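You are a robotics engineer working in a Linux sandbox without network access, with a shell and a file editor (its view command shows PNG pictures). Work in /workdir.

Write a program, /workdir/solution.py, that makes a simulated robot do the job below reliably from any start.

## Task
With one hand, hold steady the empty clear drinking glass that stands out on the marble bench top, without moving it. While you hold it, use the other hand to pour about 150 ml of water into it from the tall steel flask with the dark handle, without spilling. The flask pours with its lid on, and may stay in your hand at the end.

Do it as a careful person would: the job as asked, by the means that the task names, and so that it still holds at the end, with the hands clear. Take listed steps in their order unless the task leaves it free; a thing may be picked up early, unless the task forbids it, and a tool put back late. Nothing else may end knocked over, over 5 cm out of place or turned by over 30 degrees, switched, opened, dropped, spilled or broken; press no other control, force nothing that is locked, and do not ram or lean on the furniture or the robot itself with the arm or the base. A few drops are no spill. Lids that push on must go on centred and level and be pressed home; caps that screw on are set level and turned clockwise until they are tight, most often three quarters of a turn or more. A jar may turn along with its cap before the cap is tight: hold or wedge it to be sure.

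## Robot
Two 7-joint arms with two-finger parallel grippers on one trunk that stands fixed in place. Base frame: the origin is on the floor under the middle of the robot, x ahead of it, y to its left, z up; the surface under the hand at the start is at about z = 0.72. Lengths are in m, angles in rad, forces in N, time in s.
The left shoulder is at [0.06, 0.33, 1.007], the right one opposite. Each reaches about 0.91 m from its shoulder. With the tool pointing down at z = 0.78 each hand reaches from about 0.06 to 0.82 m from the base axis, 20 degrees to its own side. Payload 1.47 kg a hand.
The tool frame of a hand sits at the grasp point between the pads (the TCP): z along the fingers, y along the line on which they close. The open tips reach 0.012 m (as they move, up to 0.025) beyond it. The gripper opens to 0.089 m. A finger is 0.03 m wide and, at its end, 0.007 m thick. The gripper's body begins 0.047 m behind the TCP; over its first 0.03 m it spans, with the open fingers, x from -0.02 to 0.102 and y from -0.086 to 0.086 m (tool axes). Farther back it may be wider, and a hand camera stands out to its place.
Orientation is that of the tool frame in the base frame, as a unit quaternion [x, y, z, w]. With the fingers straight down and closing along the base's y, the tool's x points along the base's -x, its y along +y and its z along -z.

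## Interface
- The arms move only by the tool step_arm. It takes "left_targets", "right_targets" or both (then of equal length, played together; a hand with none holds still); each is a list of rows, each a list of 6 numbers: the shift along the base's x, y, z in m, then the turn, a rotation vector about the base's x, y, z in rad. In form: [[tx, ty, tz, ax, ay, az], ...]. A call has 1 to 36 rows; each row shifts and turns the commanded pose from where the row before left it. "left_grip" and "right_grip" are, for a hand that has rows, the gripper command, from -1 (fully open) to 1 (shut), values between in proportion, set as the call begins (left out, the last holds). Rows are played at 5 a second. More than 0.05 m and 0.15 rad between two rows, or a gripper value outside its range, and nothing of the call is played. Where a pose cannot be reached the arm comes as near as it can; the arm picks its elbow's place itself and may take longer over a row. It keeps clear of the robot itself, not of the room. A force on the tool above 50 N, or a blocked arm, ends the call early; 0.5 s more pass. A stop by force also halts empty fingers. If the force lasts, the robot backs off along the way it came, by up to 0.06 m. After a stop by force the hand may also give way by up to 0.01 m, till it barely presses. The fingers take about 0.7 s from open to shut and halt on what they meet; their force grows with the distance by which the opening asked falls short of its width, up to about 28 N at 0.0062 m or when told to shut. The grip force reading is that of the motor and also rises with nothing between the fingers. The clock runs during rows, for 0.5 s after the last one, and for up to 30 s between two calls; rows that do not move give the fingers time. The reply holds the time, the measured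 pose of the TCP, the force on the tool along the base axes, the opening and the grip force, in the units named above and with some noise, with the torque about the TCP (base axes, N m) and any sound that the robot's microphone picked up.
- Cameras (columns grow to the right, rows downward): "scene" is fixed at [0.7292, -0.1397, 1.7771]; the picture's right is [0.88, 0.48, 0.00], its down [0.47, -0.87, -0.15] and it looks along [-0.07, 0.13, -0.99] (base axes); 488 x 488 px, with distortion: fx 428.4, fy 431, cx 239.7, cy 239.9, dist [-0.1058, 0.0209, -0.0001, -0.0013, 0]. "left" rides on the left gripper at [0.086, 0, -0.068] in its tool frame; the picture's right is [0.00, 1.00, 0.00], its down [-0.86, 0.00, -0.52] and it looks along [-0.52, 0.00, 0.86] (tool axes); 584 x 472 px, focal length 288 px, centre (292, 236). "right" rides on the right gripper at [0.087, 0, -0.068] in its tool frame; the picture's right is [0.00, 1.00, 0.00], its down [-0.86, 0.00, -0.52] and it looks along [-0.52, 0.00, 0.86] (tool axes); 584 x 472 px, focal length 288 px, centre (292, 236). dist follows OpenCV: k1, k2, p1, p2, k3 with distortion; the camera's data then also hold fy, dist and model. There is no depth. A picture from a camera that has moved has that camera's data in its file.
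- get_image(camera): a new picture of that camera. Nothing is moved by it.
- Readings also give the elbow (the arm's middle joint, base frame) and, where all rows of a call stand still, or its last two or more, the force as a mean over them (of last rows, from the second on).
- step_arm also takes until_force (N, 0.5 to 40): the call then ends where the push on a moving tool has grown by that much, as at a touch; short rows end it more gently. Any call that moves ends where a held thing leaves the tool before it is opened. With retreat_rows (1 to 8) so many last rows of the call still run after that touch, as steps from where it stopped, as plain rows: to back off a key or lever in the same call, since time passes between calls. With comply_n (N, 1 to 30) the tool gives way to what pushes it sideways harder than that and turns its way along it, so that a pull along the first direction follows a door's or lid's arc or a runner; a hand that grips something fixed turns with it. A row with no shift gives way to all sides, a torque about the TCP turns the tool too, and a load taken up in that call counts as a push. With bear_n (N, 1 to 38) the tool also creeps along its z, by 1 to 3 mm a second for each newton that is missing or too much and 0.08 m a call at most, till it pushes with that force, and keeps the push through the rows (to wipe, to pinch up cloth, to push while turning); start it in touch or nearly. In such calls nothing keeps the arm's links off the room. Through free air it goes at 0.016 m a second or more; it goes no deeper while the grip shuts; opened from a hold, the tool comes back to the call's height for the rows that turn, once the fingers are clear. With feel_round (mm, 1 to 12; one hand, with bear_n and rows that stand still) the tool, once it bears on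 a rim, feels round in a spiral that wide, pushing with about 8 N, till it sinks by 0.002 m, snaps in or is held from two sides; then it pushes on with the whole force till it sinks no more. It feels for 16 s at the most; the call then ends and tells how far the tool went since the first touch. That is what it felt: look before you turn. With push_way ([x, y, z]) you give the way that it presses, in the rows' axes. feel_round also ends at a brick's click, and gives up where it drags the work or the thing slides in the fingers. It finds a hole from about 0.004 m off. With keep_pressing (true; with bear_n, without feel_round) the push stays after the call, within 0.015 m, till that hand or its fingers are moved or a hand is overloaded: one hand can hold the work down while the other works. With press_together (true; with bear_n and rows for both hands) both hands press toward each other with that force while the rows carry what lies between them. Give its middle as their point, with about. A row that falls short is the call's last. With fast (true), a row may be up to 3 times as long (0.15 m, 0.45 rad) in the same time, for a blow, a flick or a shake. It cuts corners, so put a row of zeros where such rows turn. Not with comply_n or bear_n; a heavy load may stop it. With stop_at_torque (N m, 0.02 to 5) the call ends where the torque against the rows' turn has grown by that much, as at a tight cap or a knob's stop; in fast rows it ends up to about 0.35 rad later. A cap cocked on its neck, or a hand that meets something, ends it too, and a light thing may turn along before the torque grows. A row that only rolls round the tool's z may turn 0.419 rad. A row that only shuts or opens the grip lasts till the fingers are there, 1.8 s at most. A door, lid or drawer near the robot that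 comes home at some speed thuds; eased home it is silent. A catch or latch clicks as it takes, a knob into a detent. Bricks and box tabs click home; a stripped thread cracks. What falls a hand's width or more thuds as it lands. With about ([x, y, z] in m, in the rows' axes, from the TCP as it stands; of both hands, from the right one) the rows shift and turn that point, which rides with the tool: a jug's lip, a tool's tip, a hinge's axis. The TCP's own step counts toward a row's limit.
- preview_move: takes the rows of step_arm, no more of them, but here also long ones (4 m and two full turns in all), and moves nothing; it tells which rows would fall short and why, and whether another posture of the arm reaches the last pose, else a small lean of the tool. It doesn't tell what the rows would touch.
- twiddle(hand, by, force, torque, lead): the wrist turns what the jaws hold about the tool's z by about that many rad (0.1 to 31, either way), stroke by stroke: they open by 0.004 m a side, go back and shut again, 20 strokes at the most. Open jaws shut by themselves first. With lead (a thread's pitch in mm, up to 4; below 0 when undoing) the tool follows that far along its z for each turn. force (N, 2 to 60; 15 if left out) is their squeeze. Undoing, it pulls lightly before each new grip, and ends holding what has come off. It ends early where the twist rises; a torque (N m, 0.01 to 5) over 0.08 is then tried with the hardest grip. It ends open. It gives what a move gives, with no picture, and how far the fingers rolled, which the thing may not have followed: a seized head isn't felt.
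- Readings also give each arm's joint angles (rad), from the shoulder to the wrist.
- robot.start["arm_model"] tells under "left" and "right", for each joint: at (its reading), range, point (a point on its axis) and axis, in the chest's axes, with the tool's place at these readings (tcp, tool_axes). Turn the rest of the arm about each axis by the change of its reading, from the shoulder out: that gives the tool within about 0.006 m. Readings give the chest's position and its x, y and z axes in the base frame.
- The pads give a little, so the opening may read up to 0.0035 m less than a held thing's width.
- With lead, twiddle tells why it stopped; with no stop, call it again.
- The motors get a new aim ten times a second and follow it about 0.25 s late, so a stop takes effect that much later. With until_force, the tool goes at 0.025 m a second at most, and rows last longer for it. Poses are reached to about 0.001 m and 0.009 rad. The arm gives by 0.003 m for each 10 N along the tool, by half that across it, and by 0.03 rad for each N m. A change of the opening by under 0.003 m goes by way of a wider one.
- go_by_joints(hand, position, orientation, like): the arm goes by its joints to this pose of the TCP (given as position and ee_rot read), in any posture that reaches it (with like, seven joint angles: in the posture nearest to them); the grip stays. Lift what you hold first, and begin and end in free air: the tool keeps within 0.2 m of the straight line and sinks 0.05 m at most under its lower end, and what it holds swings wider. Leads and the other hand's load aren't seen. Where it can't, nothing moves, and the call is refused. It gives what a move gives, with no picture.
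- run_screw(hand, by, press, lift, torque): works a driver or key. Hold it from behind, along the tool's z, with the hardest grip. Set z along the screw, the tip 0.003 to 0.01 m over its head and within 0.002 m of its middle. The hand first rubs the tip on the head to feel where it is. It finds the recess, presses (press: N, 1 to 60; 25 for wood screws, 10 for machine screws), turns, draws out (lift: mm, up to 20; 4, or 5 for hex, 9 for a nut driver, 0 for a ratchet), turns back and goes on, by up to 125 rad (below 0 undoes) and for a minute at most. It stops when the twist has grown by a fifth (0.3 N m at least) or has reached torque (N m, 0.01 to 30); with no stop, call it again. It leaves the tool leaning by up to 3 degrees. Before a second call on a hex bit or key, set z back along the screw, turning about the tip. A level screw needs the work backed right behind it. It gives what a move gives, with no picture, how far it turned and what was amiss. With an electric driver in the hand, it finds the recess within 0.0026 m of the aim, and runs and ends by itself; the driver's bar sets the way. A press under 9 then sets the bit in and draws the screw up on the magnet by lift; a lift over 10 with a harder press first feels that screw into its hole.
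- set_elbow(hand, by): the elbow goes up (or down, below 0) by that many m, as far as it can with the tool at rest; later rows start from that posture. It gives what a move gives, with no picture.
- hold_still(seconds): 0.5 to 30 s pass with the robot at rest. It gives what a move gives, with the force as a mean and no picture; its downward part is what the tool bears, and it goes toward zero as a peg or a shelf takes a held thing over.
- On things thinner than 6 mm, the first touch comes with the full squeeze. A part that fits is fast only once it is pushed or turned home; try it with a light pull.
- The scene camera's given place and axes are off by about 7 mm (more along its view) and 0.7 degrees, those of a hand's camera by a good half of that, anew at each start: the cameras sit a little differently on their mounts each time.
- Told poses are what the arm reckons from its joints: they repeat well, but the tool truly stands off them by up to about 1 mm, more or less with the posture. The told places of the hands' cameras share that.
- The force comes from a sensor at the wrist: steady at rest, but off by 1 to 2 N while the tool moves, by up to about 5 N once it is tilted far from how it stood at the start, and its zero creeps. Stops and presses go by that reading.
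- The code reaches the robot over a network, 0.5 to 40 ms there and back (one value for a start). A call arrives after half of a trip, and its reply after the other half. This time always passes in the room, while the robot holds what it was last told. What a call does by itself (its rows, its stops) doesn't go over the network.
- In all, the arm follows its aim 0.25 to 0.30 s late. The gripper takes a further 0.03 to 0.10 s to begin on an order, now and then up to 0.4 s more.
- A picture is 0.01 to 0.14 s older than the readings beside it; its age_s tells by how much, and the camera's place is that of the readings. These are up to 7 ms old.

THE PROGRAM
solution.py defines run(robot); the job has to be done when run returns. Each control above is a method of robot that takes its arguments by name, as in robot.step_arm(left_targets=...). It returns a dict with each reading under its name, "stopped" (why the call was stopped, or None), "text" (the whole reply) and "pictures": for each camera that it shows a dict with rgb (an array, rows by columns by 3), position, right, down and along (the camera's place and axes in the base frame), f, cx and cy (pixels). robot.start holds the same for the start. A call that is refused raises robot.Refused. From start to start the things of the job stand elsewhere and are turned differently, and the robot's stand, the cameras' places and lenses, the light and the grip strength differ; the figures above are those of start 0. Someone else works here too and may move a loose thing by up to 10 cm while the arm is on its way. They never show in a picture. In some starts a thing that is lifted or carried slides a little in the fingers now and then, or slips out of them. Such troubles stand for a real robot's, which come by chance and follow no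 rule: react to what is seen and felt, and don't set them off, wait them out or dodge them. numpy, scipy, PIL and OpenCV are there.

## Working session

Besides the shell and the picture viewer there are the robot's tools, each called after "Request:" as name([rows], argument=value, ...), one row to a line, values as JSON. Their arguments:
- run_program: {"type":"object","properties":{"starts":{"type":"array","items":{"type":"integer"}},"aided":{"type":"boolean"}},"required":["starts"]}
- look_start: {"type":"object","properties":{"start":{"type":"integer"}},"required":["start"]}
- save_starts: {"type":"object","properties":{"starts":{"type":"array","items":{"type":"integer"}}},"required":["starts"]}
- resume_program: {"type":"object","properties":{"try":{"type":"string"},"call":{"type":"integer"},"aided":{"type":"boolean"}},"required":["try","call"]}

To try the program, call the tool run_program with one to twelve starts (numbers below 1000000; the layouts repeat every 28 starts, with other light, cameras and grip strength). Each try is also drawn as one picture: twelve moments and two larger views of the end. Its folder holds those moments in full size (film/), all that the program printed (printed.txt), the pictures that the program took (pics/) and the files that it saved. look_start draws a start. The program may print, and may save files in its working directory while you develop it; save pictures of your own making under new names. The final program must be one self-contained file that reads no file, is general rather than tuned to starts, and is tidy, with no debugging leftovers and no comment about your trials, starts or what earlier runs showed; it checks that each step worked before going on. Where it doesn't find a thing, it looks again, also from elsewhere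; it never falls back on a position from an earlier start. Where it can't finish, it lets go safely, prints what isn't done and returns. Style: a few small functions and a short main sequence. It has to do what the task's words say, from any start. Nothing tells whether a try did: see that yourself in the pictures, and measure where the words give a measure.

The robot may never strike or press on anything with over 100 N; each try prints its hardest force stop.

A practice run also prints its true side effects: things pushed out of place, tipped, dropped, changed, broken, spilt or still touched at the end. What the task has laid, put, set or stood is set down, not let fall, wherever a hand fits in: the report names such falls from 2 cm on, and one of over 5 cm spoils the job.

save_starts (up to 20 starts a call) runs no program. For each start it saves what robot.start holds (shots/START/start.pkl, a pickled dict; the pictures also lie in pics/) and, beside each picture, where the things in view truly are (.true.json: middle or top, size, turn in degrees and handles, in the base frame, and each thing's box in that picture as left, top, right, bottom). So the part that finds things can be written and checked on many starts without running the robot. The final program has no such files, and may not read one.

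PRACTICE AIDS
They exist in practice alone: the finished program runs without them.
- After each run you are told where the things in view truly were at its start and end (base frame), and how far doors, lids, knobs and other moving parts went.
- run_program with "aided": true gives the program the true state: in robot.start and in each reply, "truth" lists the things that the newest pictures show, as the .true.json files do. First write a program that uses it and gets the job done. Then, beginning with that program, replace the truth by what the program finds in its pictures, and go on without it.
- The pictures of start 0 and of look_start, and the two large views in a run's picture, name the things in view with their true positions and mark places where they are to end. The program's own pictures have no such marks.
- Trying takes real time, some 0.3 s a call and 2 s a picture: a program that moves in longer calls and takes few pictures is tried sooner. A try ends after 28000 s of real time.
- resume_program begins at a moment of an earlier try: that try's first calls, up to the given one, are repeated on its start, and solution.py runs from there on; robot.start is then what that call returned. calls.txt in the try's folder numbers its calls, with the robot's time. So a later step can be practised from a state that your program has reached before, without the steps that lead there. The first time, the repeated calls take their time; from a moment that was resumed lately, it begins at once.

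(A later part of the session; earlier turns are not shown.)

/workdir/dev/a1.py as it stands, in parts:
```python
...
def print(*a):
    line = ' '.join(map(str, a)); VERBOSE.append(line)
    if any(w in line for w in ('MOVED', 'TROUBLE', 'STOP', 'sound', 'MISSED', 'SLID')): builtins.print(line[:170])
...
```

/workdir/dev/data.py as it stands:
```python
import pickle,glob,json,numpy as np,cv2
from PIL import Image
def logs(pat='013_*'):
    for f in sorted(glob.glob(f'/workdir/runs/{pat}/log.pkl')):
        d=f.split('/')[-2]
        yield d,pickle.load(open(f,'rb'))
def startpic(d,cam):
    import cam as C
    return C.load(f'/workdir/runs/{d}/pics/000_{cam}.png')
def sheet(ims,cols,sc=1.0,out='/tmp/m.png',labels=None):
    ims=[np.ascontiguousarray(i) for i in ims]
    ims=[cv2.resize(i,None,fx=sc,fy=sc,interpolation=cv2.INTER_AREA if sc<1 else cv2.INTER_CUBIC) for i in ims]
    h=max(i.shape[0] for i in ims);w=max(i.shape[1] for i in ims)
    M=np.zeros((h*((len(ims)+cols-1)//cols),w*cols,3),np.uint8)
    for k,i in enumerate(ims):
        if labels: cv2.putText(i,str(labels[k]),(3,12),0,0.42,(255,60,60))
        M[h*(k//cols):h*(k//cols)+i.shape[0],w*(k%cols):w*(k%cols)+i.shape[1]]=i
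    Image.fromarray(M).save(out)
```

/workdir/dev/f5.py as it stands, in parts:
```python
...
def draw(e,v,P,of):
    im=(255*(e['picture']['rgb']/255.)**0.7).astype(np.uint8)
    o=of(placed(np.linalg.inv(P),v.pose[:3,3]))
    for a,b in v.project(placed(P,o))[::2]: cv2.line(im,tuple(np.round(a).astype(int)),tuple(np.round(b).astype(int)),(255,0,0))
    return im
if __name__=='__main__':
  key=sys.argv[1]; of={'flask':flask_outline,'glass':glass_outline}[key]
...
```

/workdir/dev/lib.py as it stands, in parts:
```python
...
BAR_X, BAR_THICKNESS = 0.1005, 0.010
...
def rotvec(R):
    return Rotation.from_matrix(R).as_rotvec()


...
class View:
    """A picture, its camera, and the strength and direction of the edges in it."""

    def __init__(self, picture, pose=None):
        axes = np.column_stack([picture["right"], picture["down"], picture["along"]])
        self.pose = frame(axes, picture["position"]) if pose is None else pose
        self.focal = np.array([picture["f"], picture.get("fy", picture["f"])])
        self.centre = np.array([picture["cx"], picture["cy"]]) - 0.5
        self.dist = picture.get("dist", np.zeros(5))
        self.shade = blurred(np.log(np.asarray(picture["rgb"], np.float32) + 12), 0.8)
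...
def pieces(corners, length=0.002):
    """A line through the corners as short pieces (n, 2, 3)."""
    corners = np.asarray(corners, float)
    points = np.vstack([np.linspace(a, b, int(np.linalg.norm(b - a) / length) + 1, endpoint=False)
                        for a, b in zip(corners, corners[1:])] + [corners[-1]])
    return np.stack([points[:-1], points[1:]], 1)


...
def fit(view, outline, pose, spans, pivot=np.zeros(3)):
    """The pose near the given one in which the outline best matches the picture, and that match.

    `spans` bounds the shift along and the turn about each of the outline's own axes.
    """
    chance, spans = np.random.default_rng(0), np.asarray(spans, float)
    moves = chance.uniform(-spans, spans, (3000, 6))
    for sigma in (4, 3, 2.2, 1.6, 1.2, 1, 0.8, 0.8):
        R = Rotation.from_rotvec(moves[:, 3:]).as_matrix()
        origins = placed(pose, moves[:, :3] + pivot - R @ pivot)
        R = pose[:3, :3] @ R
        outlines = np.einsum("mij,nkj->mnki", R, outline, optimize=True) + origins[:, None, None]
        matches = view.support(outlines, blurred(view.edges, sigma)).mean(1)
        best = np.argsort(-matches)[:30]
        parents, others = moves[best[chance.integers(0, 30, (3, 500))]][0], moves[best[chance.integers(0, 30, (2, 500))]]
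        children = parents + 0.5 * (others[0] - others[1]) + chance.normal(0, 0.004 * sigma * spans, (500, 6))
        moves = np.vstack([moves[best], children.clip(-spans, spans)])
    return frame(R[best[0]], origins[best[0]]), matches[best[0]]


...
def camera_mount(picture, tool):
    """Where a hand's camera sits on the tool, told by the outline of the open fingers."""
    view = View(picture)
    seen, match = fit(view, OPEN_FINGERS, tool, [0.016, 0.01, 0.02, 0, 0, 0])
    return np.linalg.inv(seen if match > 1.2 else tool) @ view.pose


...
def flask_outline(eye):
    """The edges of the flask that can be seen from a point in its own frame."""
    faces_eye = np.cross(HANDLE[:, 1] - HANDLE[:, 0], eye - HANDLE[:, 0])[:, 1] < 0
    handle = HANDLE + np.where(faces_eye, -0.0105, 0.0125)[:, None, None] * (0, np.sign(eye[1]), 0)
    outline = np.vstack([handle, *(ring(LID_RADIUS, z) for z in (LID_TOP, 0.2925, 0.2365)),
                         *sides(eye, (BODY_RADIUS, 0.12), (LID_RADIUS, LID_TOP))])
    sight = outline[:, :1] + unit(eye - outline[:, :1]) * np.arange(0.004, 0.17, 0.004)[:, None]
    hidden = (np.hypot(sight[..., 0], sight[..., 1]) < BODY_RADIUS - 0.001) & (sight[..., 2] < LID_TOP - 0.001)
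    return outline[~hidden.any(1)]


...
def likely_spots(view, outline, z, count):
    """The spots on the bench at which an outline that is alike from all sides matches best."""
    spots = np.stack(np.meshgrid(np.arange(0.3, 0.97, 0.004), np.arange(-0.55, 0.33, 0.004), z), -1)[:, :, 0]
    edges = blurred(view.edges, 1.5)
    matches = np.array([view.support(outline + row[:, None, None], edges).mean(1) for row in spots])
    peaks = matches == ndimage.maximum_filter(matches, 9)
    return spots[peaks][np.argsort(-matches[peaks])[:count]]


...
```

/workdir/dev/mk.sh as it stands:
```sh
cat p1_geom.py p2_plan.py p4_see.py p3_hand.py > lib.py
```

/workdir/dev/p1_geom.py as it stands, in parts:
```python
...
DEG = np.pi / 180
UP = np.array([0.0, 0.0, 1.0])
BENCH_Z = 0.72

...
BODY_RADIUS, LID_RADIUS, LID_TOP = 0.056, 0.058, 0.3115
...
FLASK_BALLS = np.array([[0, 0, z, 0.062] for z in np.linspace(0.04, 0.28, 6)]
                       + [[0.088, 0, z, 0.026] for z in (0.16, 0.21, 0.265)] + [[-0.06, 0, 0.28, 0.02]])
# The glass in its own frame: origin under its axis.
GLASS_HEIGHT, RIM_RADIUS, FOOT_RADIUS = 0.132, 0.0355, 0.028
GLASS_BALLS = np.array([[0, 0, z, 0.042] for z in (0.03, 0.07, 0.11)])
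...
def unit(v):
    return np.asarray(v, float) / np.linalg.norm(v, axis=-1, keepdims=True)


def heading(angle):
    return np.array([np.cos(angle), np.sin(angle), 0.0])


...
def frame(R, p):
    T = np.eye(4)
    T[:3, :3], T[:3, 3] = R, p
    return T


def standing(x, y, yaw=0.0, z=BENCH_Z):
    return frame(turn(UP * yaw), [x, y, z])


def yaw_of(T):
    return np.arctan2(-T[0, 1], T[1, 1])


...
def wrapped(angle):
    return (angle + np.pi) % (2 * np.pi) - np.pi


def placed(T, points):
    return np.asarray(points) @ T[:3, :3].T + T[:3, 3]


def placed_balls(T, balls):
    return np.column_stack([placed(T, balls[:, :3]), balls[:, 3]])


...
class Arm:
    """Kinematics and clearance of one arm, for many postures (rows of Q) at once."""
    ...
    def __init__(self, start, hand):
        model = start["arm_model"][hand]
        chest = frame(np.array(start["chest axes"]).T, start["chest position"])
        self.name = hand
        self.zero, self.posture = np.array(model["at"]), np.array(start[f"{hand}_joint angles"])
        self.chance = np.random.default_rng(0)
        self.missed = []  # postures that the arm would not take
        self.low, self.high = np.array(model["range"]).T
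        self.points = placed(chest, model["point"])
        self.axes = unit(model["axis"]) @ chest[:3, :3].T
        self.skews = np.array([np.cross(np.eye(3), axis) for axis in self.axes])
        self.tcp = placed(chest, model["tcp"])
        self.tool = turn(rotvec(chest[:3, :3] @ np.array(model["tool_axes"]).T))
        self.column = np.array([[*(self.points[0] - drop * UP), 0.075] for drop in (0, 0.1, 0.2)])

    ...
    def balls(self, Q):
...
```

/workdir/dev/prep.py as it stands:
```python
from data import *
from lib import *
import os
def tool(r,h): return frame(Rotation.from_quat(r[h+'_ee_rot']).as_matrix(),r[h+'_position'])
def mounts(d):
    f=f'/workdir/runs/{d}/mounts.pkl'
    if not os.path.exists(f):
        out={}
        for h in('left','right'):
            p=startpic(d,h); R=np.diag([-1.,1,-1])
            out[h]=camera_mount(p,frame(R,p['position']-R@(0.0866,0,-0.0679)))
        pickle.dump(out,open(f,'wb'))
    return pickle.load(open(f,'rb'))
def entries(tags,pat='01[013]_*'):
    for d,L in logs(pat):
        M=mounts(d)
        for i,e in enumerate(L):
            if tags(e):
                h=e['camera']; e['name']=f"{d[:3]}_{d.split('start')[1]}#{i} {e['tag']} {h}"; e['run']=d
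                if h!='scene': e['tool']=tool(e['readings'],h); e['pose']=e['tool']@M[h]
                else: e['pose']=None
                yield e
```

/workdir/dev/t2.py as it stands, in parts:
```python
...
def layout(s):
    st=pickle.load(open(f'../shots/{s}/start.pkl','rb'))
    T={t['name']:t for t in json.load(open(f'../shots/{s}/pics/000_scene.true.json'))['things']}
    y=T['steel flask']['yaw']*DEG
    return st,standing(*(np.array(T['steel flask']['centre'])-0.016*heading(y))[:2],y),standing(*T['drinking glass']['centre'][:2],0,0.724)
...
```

View /tmp/glass.png

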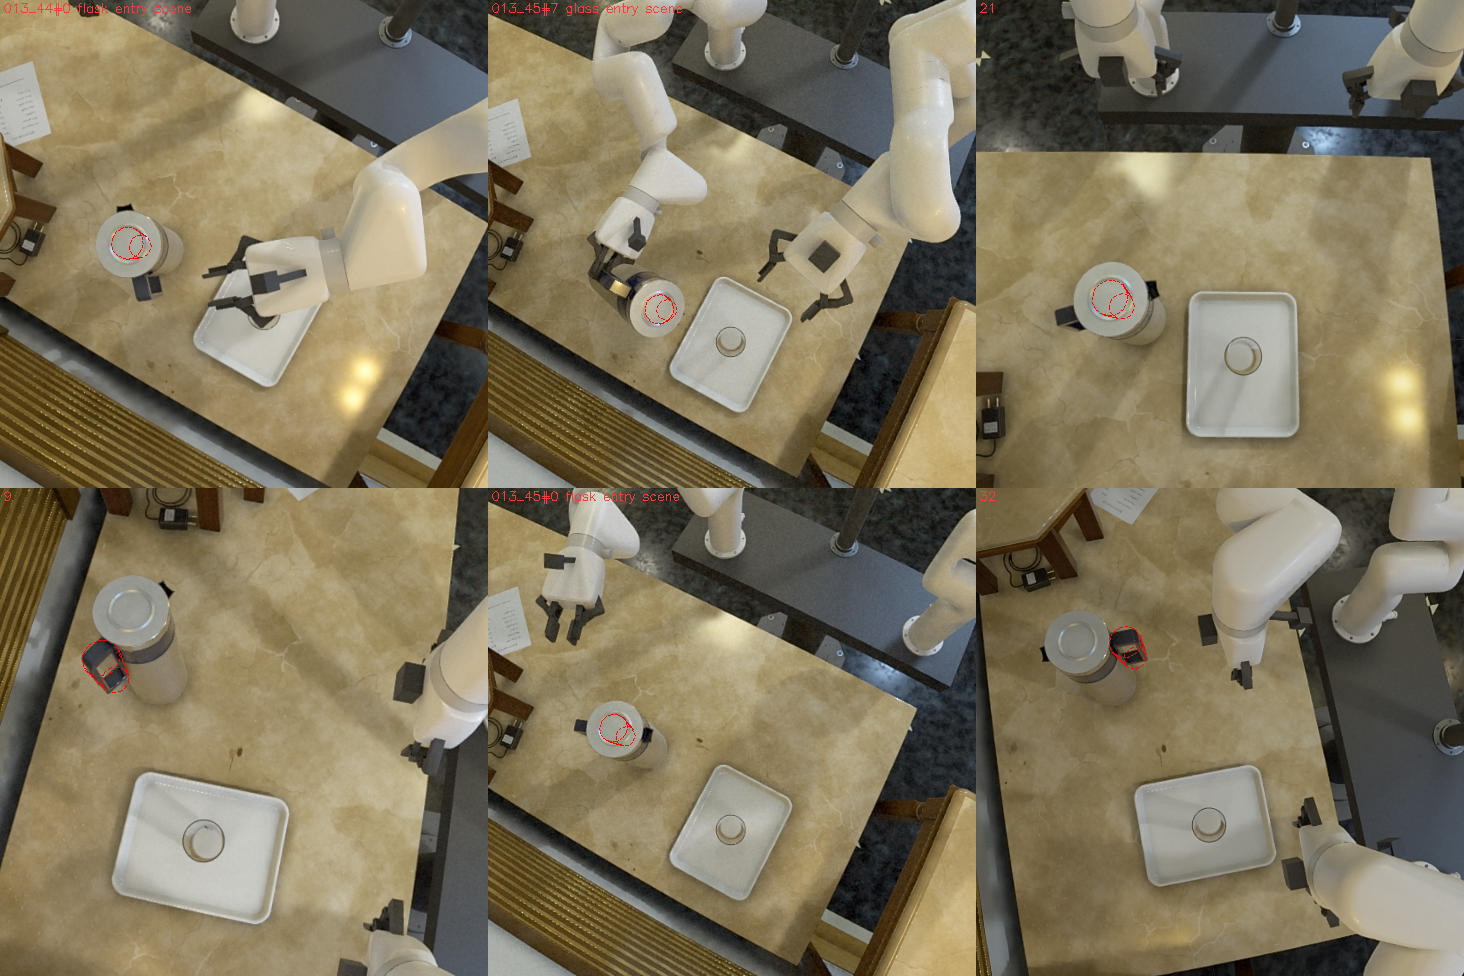

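```bash
cd /workdir/dev; cat > p4_see.py <<'E'


# ---------------------------------------------------------------- pictures

def blurred(image, sigma):
    return cv2.GaussianBlur(image, (0, 0), sigma)


def sampled(image, pixels):
    return cv2.remap(image, pixels.astype(np.float32), None, cv2.INTER_LINEAR)


class View:
    """A picture, its camera, and the strength and direction of the edges in it."""

    def __init__(self, picture, pose=None):
        axes = np.column_stack([picture["right"], picture["down"], picture["along"]])
        self.pose = frame(axes, picture["position"]) if pose is None else pose
        self.focal = np.array([picture["f"], picture.get("fy", picture["f"])])
        self.centre = np.array([picture["cx"], picture["cy"]]) - 0.5
        self.dist = picture.get("dist", np.zeros(5))
        self.shade = blurred(np.log(np.asarray(picture["rgb"], np.float32) + 12), 0.8)
        down, right = np.gradient(self.shade, axis=(0, 1))
        strength = np.sqrt((right ** 2 + down ** 2).sum(2)) + 1e-6
        doubled = np.dstack([(right ** 2 - down ** 2).sum(2), (2 * right * down).sum(2)])
        self.edges = doubled / (strength * (blurred(strength, 4) + 0.02))[..., None]

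    def project(self, points):
        local = (points - self.pose[:3, 3]) @ self.pose[:3, :3]
        x, y = np.moveaxis(local[..., :2] / local[..., 2:].clip(0.01), -1, 0).clip(-1.5, 1.5)
        k1, k2, p1, p2, k3 = self.dist
        r = x * x + y * y
        radial = 1 + r * (k1 + r * (k2 + r * k3))
        return self.centre + self.focal * np.stack([x * radial + 2 * p1 * x * y + p2 * (r + 2 * x * x),
                                                    y * radial + 2 * p2 * x * y + p1 * (r + 2 * y * y)], -1)

    def eye(self, thing):
        return placed(np.linalg.inv(thing), self.pose[:3, 3])

    def shows(self, points):
        pixels = self.project(points)
        return ((pixels > 2) & (pixels < np.array(self.shade.shape[1::-1]) - 3)).all(-1)

    def ignore(self, balls):
        """Wipe the edges that belong to these things."""
        for ball in balls:
            depth = (ball[:3] - self.pose[:3, 3]) @ self.pose[:3, 2]
            if depth > 2 * ball[3]:
                cv2.circle(self.edges, self.project(ball[:3]).astype(int).tolist(), int(self.focal[0] * ball[3] / depth), 0, -1)

    def matches(self, outlines, edges):
        """How well each outline (m, n, 2, 3) runs along the edges: about 1 if it does, 0 if not."""
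        pixels = self.project(outlines)
        x, y = np.moveaxis(pixels[:, :, 1] - pixels[:, :, 0], -1, 0)
        found, length = sampled(edges, pixels.mean(2)), np.hypot(x, y) + 1e-6
        return ((found[..., 0] * (y * y - x * x) - found[..., 1] * 2 * x * y) / length).sum(1) / length.sum(1)


def fit(view, outline, pose, spans, pivot=np.zeros(3)):
    """The pose near the given one in which the outline best matches the picture, and that match.

    `spans` bounds the shift along and the turn about each of the outline's own axes.
    """
    chance, spans = np.random.default_rng(0), np.asarray(spans, float)
    moves = chance.uniform(-spans, spans, (3000, 6))
    for sigma in (4, 3, 2.2, 1.6, 1.2, 1, 0.8, 0.8):
        R = Rotation.from_rotvec(moves[:, 3:]).as_matrix()
        origins, R = placed(pose, moves[:, :3] + pivot - R @ pivot), pose[:3, :3] @ R
        edges = blurred(view.edges, sigma)
        matches = np.concatenate([view.matches(outline @ R[k:k + 250, None].swapaxes(2, 3) + origins[k:k + 250, None, None], edges)
                                  for k in range(0, len(moves), 250)])
        best = np.argsort(-matches)[:30]
        parent, ahead, behind = moves[chance.choice(best, (3, 470))]
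        children = parent + 0.5 * (ahead - behind) + chance.normal(0, 0.004 * sigma * spans, parent.shape)
        moves = np.vstack([moves[best], children.clip(-spans, spans)])
    return frame(R[best[0]], origins[best[0]]), matches[best[0]]


def locate(view, outline_from, pose, spans, pivot=np.zeros(3)):
    """Fit a thing's outline widely, then closely with the edges that it shows where it was found."""
    for part in (1, 0.2):
        outline = outline_from(view.eye(pose))
        outline = outline[view.shows(placed(pose, outline[:, 0]))]
        if len(outline) < 30:
            return pose, 0.0
        pose, match = fit(view, outline, pose, part * np.array(spans), pivot)
    return pose, match


# ---------------------------------------------------------------- outlines

def pieces(corners, length):
    """A line through the corners as short pieces (n, 2, 3)."""
    corners = np.asarray(corners, float)
    points = np.vstack([np.linspace(a, b, int(np.linalg.norm(b - a) / length) + 1, endpoint=False)
                        for a, b in zip(corners, corners[1:])] + [corners[-1]])
    return np.stack([points[:-1], points[1:]], 1)


def ring(radius, z, count):
    return pieces([radius * heading(angle) + z * UP for angle in np.linspace(0, 2 * np.pi, count + 1)], radius)


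def sides(eye, low, high):
    """The edges that a cone between two rings (radius, z) shows to the eye."""
    grazing = (low[0] + (high[0] - low[0]) * (eye[2] - low[1]) / (high[1] - low[1])) / np.hypot(*eye[:2])
    return [pieces([radius * heading(np.arctan2(eye[1], eye[0]) + side * np.arccos(grazing)) + z * UP for radius, z in (low, high)], 0.004)
            for side in (-1, 1) if grazing < 1]


PAD = np.vstack([pieces(line, 0.0007) for line in (
    [(0.015, 0.046, 0.0108), (0.015, 0.0515, 0.0108), (0.015, 0.0515, -0.005)],
    [(0.015, 0.0525, -0.007), (0.015, 0.0525, -0.025)],
    [(0.012, 0.0445, 0.0113), (-0.0148, 0.0445, 0.0113), (-0.0148, 0.0445, -0.024)])])
OPEN_FINGERS = np.vstack([PAD, PAD * (1, -1, 1)])
HANDLE = np.vstack([pieces([(x, 0, z) for x, z in line], 0.003) for line in (
    [(0.06, 0.282), (0.093, 0.278), (0.099, 0.274), (0.1025, 0.265), (0.1045, 0.2), (0.1045, 0.153), (0.101, 0.1495), (0.06, 0.151)],
    [(0.06, 0.159), (0.097, 0.159), (0.0965, 0.2), (0.094, 0.2635), (0.06, 0.268)])])
LID = np.vstack([ring(LID_RADIUS, LID_TOP, 36), ring(0.033, LID_TOP, 12)])
RIM = ring(RIM_RADIUS - 0.001, GLASS_HEIGHT, 48)


def glass_outline(eye):
    return np.vstack([RIM, ring(FOOT_RADIUS - 0.001, GLASS_FLOOR, 24), *sides(eye, (FOOT_RADIUS, 0), (RIM_RADIUS, GLASS_HEIGHT))])


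def flask_outline(eye):
    """The edges of the flask that can be seen from a point in its own frame."""
    faces_eye = np.cross(HANDLE[:, 1] - HANDLE[:, 0], eye - HANDLE[:, 0])[:, 1] < 0
    handle = HANDLE + np.where(faces_eye, -0.0105, 0.0125)[:, None, None] * (0, np.sign(eye[1]), 0)
    outline = np.vstack([handle, *(ring(LID_RADIUS, z, 72) for z in (LID_TOP, 0.2925, 0.2365)),
                         *sides(eye, (BODY_RADIUS, 0.12), (LID_RADIUS, LID_TOP))])
    sight = outline[:, :1] + unit(eye - outline[:, :1]) * np.arange(0.004, 0.17, 0.004)[:, None]
    hidden = (np.hypot(sight[..., 0], sight[..., 1]) < BODY_RADIUS - 0.001) & (sight[..., 2] < LID_TOP - 0.001)
    return outline[~hidden.any(1)]


# ---------------------------------------------------------------- finding things

def camera_mount(picture, tool):
    """Where a hand's camera sits on the tool, told by the outline of the open fingers."""
    view = View(picture)
    seen, match = fit(view, OPEN_FINGERS, tool, [0.016, 0.01, 0.02, 0, 0, 0])
    return np.linalg.inv(seen if match > 1.2 else tool) @ view.pose


def likely_spots(view, outline, z):
    """The spots on the bench at which an outline that is alike from all sides matches best."""
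    spots = np.stack(np.meshgrid(np.arange(0.3, 0.98, 0.004), np.arange(-0.55, 0.33, 0.004), z), -1)[:, :, 0]
    edges = blurred(view.edges, 1.5)
    matches = np.array([view.matches(outline + row[:, None, None], edges) for row in spots])
    peaks = matches == ndimage.maximum_filter(matches, 9)
    return spots[peaks][np.argsort(-matches[peaks])[:3]]


def handle_yaw(view, spot):
    """The heading in which the dark handle and spout stand out from a flask at this spot."""
    dark = [(x, y, 0.275) for x in (0.08, 0.088, 0.096) for y in (-0.006, 0, 0.006)] + [(-0.067, y, 0.288) for y in (-0.006, 0, 0.006)]
    beside = [(x, y, 0.278) for x, y in ((0.09, -0.022), (0.09, 0.022), (0.115, 0))]
    yaws, grey = np.arange(-180, 180, 3) * DEG, view.shade.mean(2)
    dark, beside = (sampled(grey - grey.mean(), view.project(np.array([placed(standing(*spot[:2], yaw), points) for yaw in yaws]))).mean(1)
                    for points in (dark, beside))
    return yaws[np.argmax(0.5 * beside - dark)]


def search_flask(view):
    return max((locate(view, flask_outline, standing(*spot[:2], handle_yaw(view, spot)), [0.006, 0.006, 0, 0, 0, 0.35])
                for spot in likely_spots(view, LID, BENCH_Z)), key=lambda found: found[1])


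def search_glass(view):
    return max((locate(view, glass_outline, frame(np.eye(3), spot), [0.004, 0.004, 0, 0, 0, 0])
                for spot in likely_spots(view, RIM, TRAY_Z)), key=lambda found: found[1])
E
sed -i 's/^BENCH_Z = 0.72/BENCH_Z, TRAY_Z = 0.72, 0.724/; s/^GLASS_HEIGHT, RIM_RADIUS, FOOT_RADIUS = 0.132, 0.0355, 0.028/GLASS_HEIGHT, GLASS_FLOOR, RIM_RADIUS, FOOT_RADIUS = 0.132, 0.012, 0.0355, 0.028/' p1_geom.py; sh mk.sh
cat > f6.py <<'E'
from prep import *
from t2 import layout
from f5 import draw
import sys,time
np.set_printoptions(precision=2, suppress=True, linewidth=200)
key=sys.argv[1]; W=[]
def cases():
    for n in range(40):
        st,F,G=layout(n); arms=[Arm(st,h) for h in('left','right')]
        yield dict(name=str(n),picture=st['pictures']['scene'],flask=F,glass=G,readings=st)
    yield from entries(lambda e:e['camera']=='scene' and e['tag']=='flask entry','013_*')
st0=layout(0)[0]; arms={h:Arm(st0,h) for h in('left','right')}
for e in cases():
    v=View(e['picture']); F=e[key]; t=time.time()
    for h,a in arms.items(): v.ignore(a.balls(np.array([e['readings'][h+'_joint angles']]))[0])
    if key=='glass': v.ignore(placed_balls(e['flask'],FLASK_BALLS))
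    f={'flask':search_flask,'glass':search_glass}[key]
    P,m=f(v); t=time.time()-t
    im=draw(e,v,P,{'flask':flask_outline,'glass':glass_outline}[key])
    v.ignore(placed_balls(F,{'flask':FLASK_BALLS,'glass':GLASS_BALLS}[key])+(0,0,0,0.015)); P2,m2=f(v)
    W.append((m,e['name'],im,np.linalg.norm(P[:2,3]-F[:2,3])*1000,wrapped(yaw_of(P)-yaw_of(F))/DEG,m2,draw(e,v,P2,{'flask':flask_outline,'glass':glass_outline}[key])))
W.sort(key=lambda w:w[0])
print(key,t); print('lowest',[(w[1],round(w[0],2),round(w[3]),round(w[4])) for w in W[:8]]); print('err',sorted(round(w[3]) for w in W)[-6:],'yaw',sorted(round(abs(w[4])) for w in W)[-8:])
V=sorted(W,key=lambda w:-w[5]); print('false',[(w[1],round(w[5],2)) for w in V[:8]])
sheet([w[2] for w in W[:3]]+[w[6] for w in V[:3]],3,1.0,labels=[w[1] for w in W[:3]+V[:3]],out=f'/tmp/{key}.png')
E
export OMP_NUM_THREADS=1 OPENBLAS_NUM_THREADS=1; python3 f6.py flask > /tmp/a.txt & python3 f6.py glass > /tmp/b.txt; wait; cat /tmp/a.txt /tmp/b.txt | sed 's/np.float64//g'
```

```text
flask 4.212232351303101
lowest [('29', (1.05), 5, -2), ('5', (1.08), 7, -2), ('013_42#0 flask entry scene', (1.09), 17, -2), ('33', (1.1), 10, -2), ('013_42#8 flask entry scene', (1.11), 15, -2), ('4', (1.13), 2, 1), ('8', (1.18), 10, 0), ('36', (1.18), 22, 0)]
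err [17, 18, 18, 19, 21, 22] yaw [2, 2, 2, 2, 2, 2, 2, 2]
false [('013_44#0 flask entry scene', (0.56)), ('26', (0.53)), ('19', (0.51)), ('28', (0.51)), ('12', (0.49)), ('8', (0.49)), ('013_38#0 flask entry scene', (0.48)), ('013_38#8 flask entry scene', (0.47))]
glass 1.7813663482666016
lowest [('013_44#0 flask entry scene', (0.36), 112, 0), ('013_46#0 flask entry scene', (0.46), 149, 0), ('013_38#8 flask entry scene', (0.93), 22, 0), ('013_48#8 flask entry scene', (0.96), 14, 0), ('36', (0.97), 23, 0), ('013_31#0 flask entry scene', (0.97), 15, 0), ('39', (0.98), 1, 0), ('013_39#8 flask entry scene', (0.99), 1, 0)]
err [22, 23, 23, 23, 112, 149] yaw [0, 0, 0, 0, 0, 0, 0, 0]
false [('18', (0.76)), ('27', (0.58)), ('33', (0.55)), ('2', (0.55)), ('22', (0.55)), ('20', (0.53)), ('013_42#0 flask entry scene', (0.53)), ('3', (0.51))]
```

```bash
cd /workdir/dev; cat > f7.py <<'E'
from prep import *
from f5 import draw
import sys,time
np.set_printoptions(precision=1, suppress=True, linewidth=200)
W=[]
for e in entries(lambda e:e['tag']=='held',sys.argv[1]):
    v=View(e['picture'],e['pose']); g=e['grasp']; P0=e['tool']@np.linalg.inv(g); T=e['truth']
    if 'steel flask' not in T: continue
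    t=time.time()
    pivot=np.array([BAR_X,0,g[2,3]+0.015])
    P,m=locate(v,flask_outline,P0@frame(np.eye(3),[0,0,-0.015]),[0.003,0.012,0.035,0.15,0.06,0.03],pivot); t=time.time()-t
    R=P0[:3,:3].T
    c=R@(placed(P,[0.016,0,0.146])-T['steel flask']['centre'])*1000
    l=R@(placed(P,[0,0,0.292])-T['flask lid']['centre'])*1000 if 'flask lid' in T else np.zeros(3)
    off=R@(T['steel flask']['centre']-placed(P0,[0.016,0,0.146]))*1000
    W.append((np.linalg.norm(l),e['name'],off,c,l,m,rotvec(R@P[:3,:3])/DEG,draw(e,v,P,flask_outline)))
print(len(W),t,'centre',np.mean([w[3] for w in W],0),np.std([w[3] for w in W],0),'lid',np.mean([w[4] for w in W],0),np.std([w[4] for w in W],0),'match',np.sort([w[5] for w in W])[:5]*10)
W.sort(key=lambda w:-w[0])
for w in W[:8]: print(w[1],'off',w[2],'c',w[3],'l',w[4],round(w[5],2),w[6])
sheet([w[7] for w in W[:6]],3,0.9,labels=[w[1] for w in W[:6]],out=sys.argv[2])
E
export OMP_NUM_THREADS=1 OPENBLAS_NUM_THREADS=1; python3 f7.py '013_*' /tmp/a.png > /tmp/a.txt & python3 f7.py '01[01]_*' /tmp/b.png > /tmp/b.txt; wait; cat /tmp/a.txt /tmp/b.txt
```

```text
84 0.7063446044921875 centre [ 2.1  4.7 -2.4] [1.7 6.3 3.2] lid [-0.1  6.2 -2.7] [1.3 5.7 3.2] match [4.9 7.2 7.2 7.4 7.5]
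013_47#20 held right off [-1.7  2.5  1.2] c [ 2.5  5.3 -7.5] l [-1.6 15.6 -7.8] 0.78 [-3.  -0.8 -1.1]
013_31#6 held right off [-2.1  1.5 -0.2] c [ 3.2  6.3 -6. ] l [-1.4 14.4 -7.5] 0.81 [-2.4 -0.9 -2. ]
013_47#12 held right off [-1.8 -0.1  1.5] c [ 2.6  8.  -7.4] l [-1.5 14.2 -7.8] 0.88 [-2.  -0.6 -1.9]
013_43#23 held right off [-3.4  2.1  1. ] c [ 3.8  6.7 -6.7] l [ 0.3 14.5 -7.3] 0.82 [-1.3 -0.1 -2.1]
013_31#12 held right off [-2.2  1.   0. ] c [ 3.4  6.3 -6.2] l [-1.  14.  -7.2] 0.83 [-2.6 -0.7 -1.3]
013_39#31 held right off [-16.2 -10.6 -29.1] c [  9.9   7.1 -10.9] l [ -4.9   9.2 -11.1] 0.49 [ 1.2  3.8 -0.7]
013_46#12 held right off [-2.5  2.6 -6.6] c [ 3.8  3.9 -7.9] l [-2.5 12.8 -7.9] 0.83 [-1.  -1.2 -1.6]
013_39#12 held right off [-2.5 -0.5  0.9] c [ 3.7  7.9 -5.4] l [-0.9 13.4 -6. ] 0.98 [-2.1 -1.  -0.9]
87 0.6418778896331787 centre [ 1.4  5.1 -1.2] [1.5 5.6 3. ] lid [ 0.2  5.1 -1.4] [1.5 5.5 3.1] match [7.3 7.5 7.9 7.9 7.9]
010_2#5 held right off [-1.9 -1.1  1.1] c [ 3.2  4.8 -6.3] l [-1.  14.1 -7. ] 0.83 [-3.7 -0.7 -1.9]
011_21#5 held right off [-0.9  0.4  1.3] c [ 2.2  6.8 -5.5] l [-2.7 14.  -6.2] 0.92 [-2.7 -0.9 -1.7]
011_21#14 held right off [-1.2  3.2  0.7] c [ 1.9  5.8 -5.3] l [-2.5 13.5 -6. ] 0.88 [-2.1 -0.5 -1.9]
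011_21#7 held right off [-1.6  1.9  0.7] c [ 2.7  6.9 -5.5] l [-2.7 13.6 -5.7] 0.84 [-1.8 -0.9 -1.3]
011_9#14 held right off [-2.   0.8  1.4] c [ 3.4  5.4 -6.3] l [-2.1 12.9 -7. ] 1.0 [-2.6 -1.1 -1.7]
011_21#6 held right off [-1.3  1.7 -0.1] c [ 2.7  6.7 -4.9] l [-2.2 13.4 -5.6] 0.86 [-1.8 -1.  -1.8]
011_5#34 held right off [-1.8 -1.2  1. ] c [ 1.1  3.7 -4.7] l [-0.2 13.4 -5.4] 0.86 [-3.2  0.7 -2. ]
011_5#15 held right off [-2.6 -0.4  1.2] c [ 3.9  1.6 -6.1] l [ 0.1 12.2 -6.1] 0.8 [-3.2 -0.6 -1.6]
```

```bash
cd /workdir/dev; cat > f8.py <<'E'
from prep import *
from f5 import draw
ims=[];lab=[]
for e in entries(lambda e:e['tag']=='held','013_start47'):
    if e['name'].split()[0][-3:] not in('#12','#20'): continue
    v=View(e['picture'],e['pose']); g=e['grasp']; P0=e['tool']@np.linalg.inv(g)@frame(np.eye(3),[-0.0015,0.001,0.001])
    pivot=np.array([BAR_X,0,g[2,3]+0.015])
    P,m=locate(v,flask_outline,P0@frame(np.eye(3),[0,0,-0.015]),[0.003,0.012,0.035,0.15,0.06,0.03],pivot)
    ims+=[draw(e,v,P0,flask_outline)[:,:420],draw(e,v,P,flask_outline)[:,:420]]; lab+=['true','fit']
sheet(ims,4,1.0,labels=lab)
E
python3 f8.py
```

```text
(no output)
```

View /tmp/m.png

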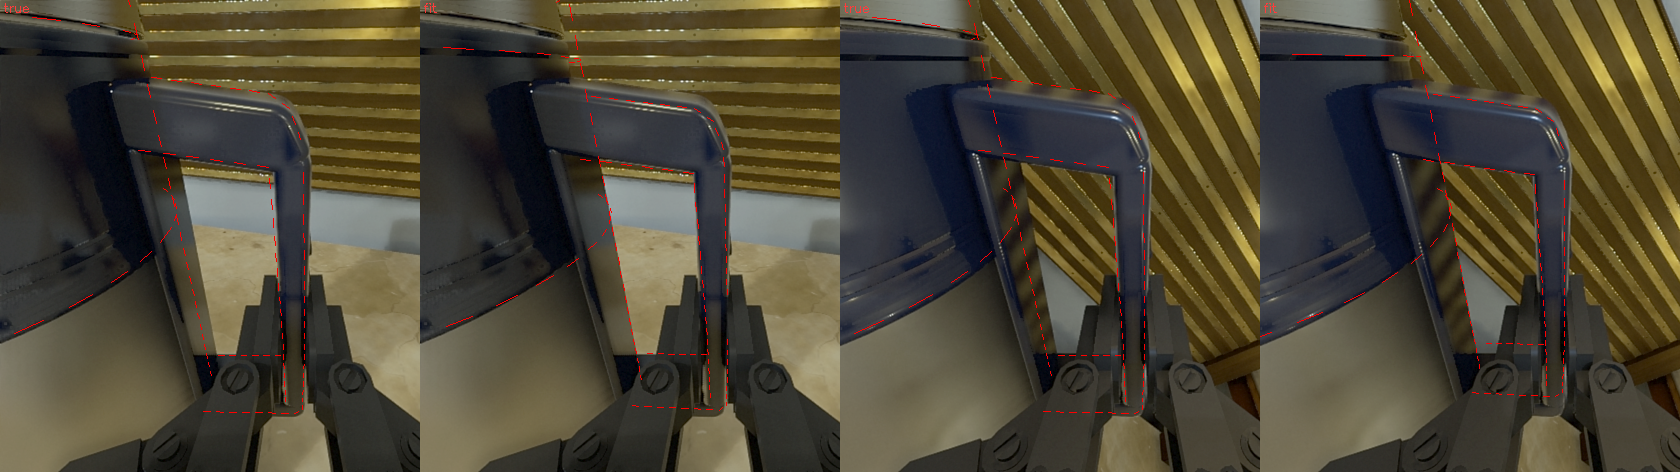

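```bash
cd /workdir/dev; python3 - <<'E'
s=open('p4_see.py').read()
s=s.replace("(0.094, 0.2635), (0.06, 0.268)])])","(0.094, 0.2635), (0.061, 0.2675), (0.061, 0.159)])])")
s=s.replace("[(0.06, 0.159), (0.097, 0.159),","[(0.061, 0.159), (0.097, 0.159),")
s=s.replace("(0.1025, 0.265), (0.1045, 0.2), (0.1045, 0.153)","(0.103, 0.265), (0.105, 0.2), (0.105, 0.153)")
a=s.index("    sight = outline"); b=s.index("# ---------------------------------------------------------------- finding")
s=s[:a]+'''    x, y, z = np.moveaxis(outline[:, :1] + unit(eye - outline[:, :1]) * np.arange(0.004, 0.17, 0.003)[:, None], -1, 0)
    body = (np.hypot(x, y) < BODY_RADIUS - 0.001) & (z < LID_TOP - 0.001)
    loop = (np.abs(y) < 0.01) & (x > 0) & (x < 0.102) & (z > 0.152) & (z < 0.276) & ((x < 0.06) | (x > 0.098) | (z > 0.269))
    return outline[~(body | loop).any(1)]


'''+s[b:]
open('p4_see.py','w').write(s)
E
sh mk.sh; export OMP_NUM_THREADS=1 OPENBLAS_NUM_THREADS=1; python3 f7.py '013_*' /tmp/a.png > /tmp/a.txt & python3 f7.py '01[01]_*' /tmp/b.png > /tmp/b.txt; wait; cat /tmp/a.txt /tmp/b.txt
```

```text
84 0.5729310512542725 centre [ 1.   1.5 -0.4] [1.3 2.9 2.2] lid [ 0.2  1.5 -0.5] [1.1 2.3 2.2] match [4.5 8.4 8.4 8.9 9. ]
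013_39#31 held right off [-16.2 -10.6 -29.1] c [  9.3   7.3 -15.7] l [ -5.4  14.9 -15.9] 0.45 [-1.   3.9  0.6]
013_31#23 held right off [-2.1  0.9  0.7] c [ 0.9 12.  -4.1] l [-1.1  9.7 -4.7] 1.0 [ 1.2  0.7 -0.2]
013_47#31 held right off [-1.9  2.2  1.7] c [ 0.6 -1.6 -3.7] l [-1.3  5.1 -4.2] 0.96 [-2.   0.5  0.2]
013_47#12 held right off [-1.8 -0.1  1.5] c [ 1.3  0.2 -2.4] l [-1.1  4.5 -2.6] 1.15 [-1.5  0.1  0.3]
013_48#20 held right off [-1.9  0.4  1.3] c [ 0.   2.5 -2.7] l [-1.3  4.  -2.4] 1.04 [-0.5  0.6  1.9]
013_39#14 held right off [ -1.8 -11.2 -41.2] c [-1.1  4.8  2.2] l [ 2.2 -3.2  2. ] 0.9 [5.  2.2 1.3]
013_45#23 held right off [-2.1  0.6  1.3] c [ 0.9 -0.1 -2.2] l [-1.8  2.7 -2.6] 0.96 [-0.6  0.4  0.1]
013_46#4 held right off [-2.3 -0.9  1.4] c [ 1.9  0.5 -1.9] l [-0.6  3.5 -2.1] 1.14 [-1.1  0.1 -0.3]
87 0.631300687789917 centre [1.  1.  0.2] [1.  2.2 1.8] lid [0.5 1.2 0.1] [1.2 2.2 1.8] match [8.9 9.3 9.3 9.4 9.4]
011_5#34 held right off [-1.8 -1.2  1. ] c [ 0.8  3.6 -4.5] l [-0.1 13.7 -5.3] 0.97 [-3.3  0.9 -1.9]
011_27#34 held right off [-2.9  1.  -8.2] c [0.8 3.9 5.3] l [4.7 0.1 5.4] 0.99 [ 2.3  2.7 -1.8]
011_9#34 held right off [-1.8  1.7  1.7] c [ 1.  -1.  -3.8] l [-1.1  4.7 -3.7] 0.93 [-1.3  0.3  0. ]
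011_9#15 held right off [-1.5  1.2  0.7] c [ 1.2 -0.2 -3.3] l [-1.2  4.1 -4.1] 1.14 [-1.1 -0.2 -0.3]
011_27#23 held right off [-1.4  0.6 -8.9] c [0.5 2.9 5. ] l [3.  1.2 4.7] 1.04 [ 1.6  1.7 -2.1]
010_2#31 held right off [-3.4  0.3 -6.5] c [0.9 1.8 3.6] l [ 3.1 -2.1  4. ] 1.09 [ 2.2  2.6 -0.7]
011_9#14 held right off [-2.   0.8  1.4] c [ 1.7 -0.7 -2.6] l [-1.3  3.9 -2.9] 1.23 [-1.6 -0.1 -0.2]
011_27#37 held right off [ -1.3   1.4 -14.7] c [-0.1  4.1  3.9] l [ 2.9 -0.4  4. ] 1.2 [ 2.4  1.7 -1.2]
```

```bash
cd /workdir/dev; python3 - <<'E'
s=open('p4_see.py').read()
s=s.replace("        best = np.argsort(-matches)[:30]","        best = np.argsort(0.08 * ((moves / (spans + 1e-9)) ** 2).sum(1) - matches)[:30]")
open('p4_see.py','w').write(s)
E
sh mk.sh; cat > f9.py <<'E'
from prep import *
import sys
def unrolled(v,G):
    eye=v.eye(G); z=np.arange(0.12,0,-0.0005)[:,None,None]; ang=np.arctan2(eye[1],eye[0])+np.linspace(-0.9,0.9,60)
    d=np.stack([np.cos(ang),np.sin(ang),0*ang],-1)[None]
    return sampled(v.shade,v.project(placed(G,(FOOT_RADIUS+0.057*z)*d+z*UP)))
if __name__=='__main__':
  rows=[]
  for pat in sys.argv[1:]:
    E=list(entries(lambda e:e['camera']=='left' and e['tag'] in('pour','flow','full') and e.get('tilt',99)>=78,pat))
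    v0=View(E[0]['picture'],E[0]['pose']); G,m=locate(v0,glass_outline,E[0]['glass'],[0.005,0.005,0.003,0,0,0])
    ref=unrolled(v0,G); row=[]
    for e in E:
        u=unrolled(View(e['picture'],E[0]['pose']),G)
        a=np.clip((u-2.8)/2.5*255,0,255).astype(np.uint8); d=np.clip(np.abs(u-ref)*600,0,255).astype(np.uint8)
        im=np.ascontiguousarray(np.hstack([a,d])); cv2.putText(im,f"{e['tag']} {e.get('tilt','')}",(0,10),0,0.35,(255,0,0))
        for k in range(0,240,20): im[k,:4]=(0,255,0)
        row.append(im)
    rows.append(np.hstack(row))
  sheet(rows,1,1.4,labels=None)
E
python3 f9.py 013_start41 013_start45 013_start46 011_start27
```

```text
(no output)
```

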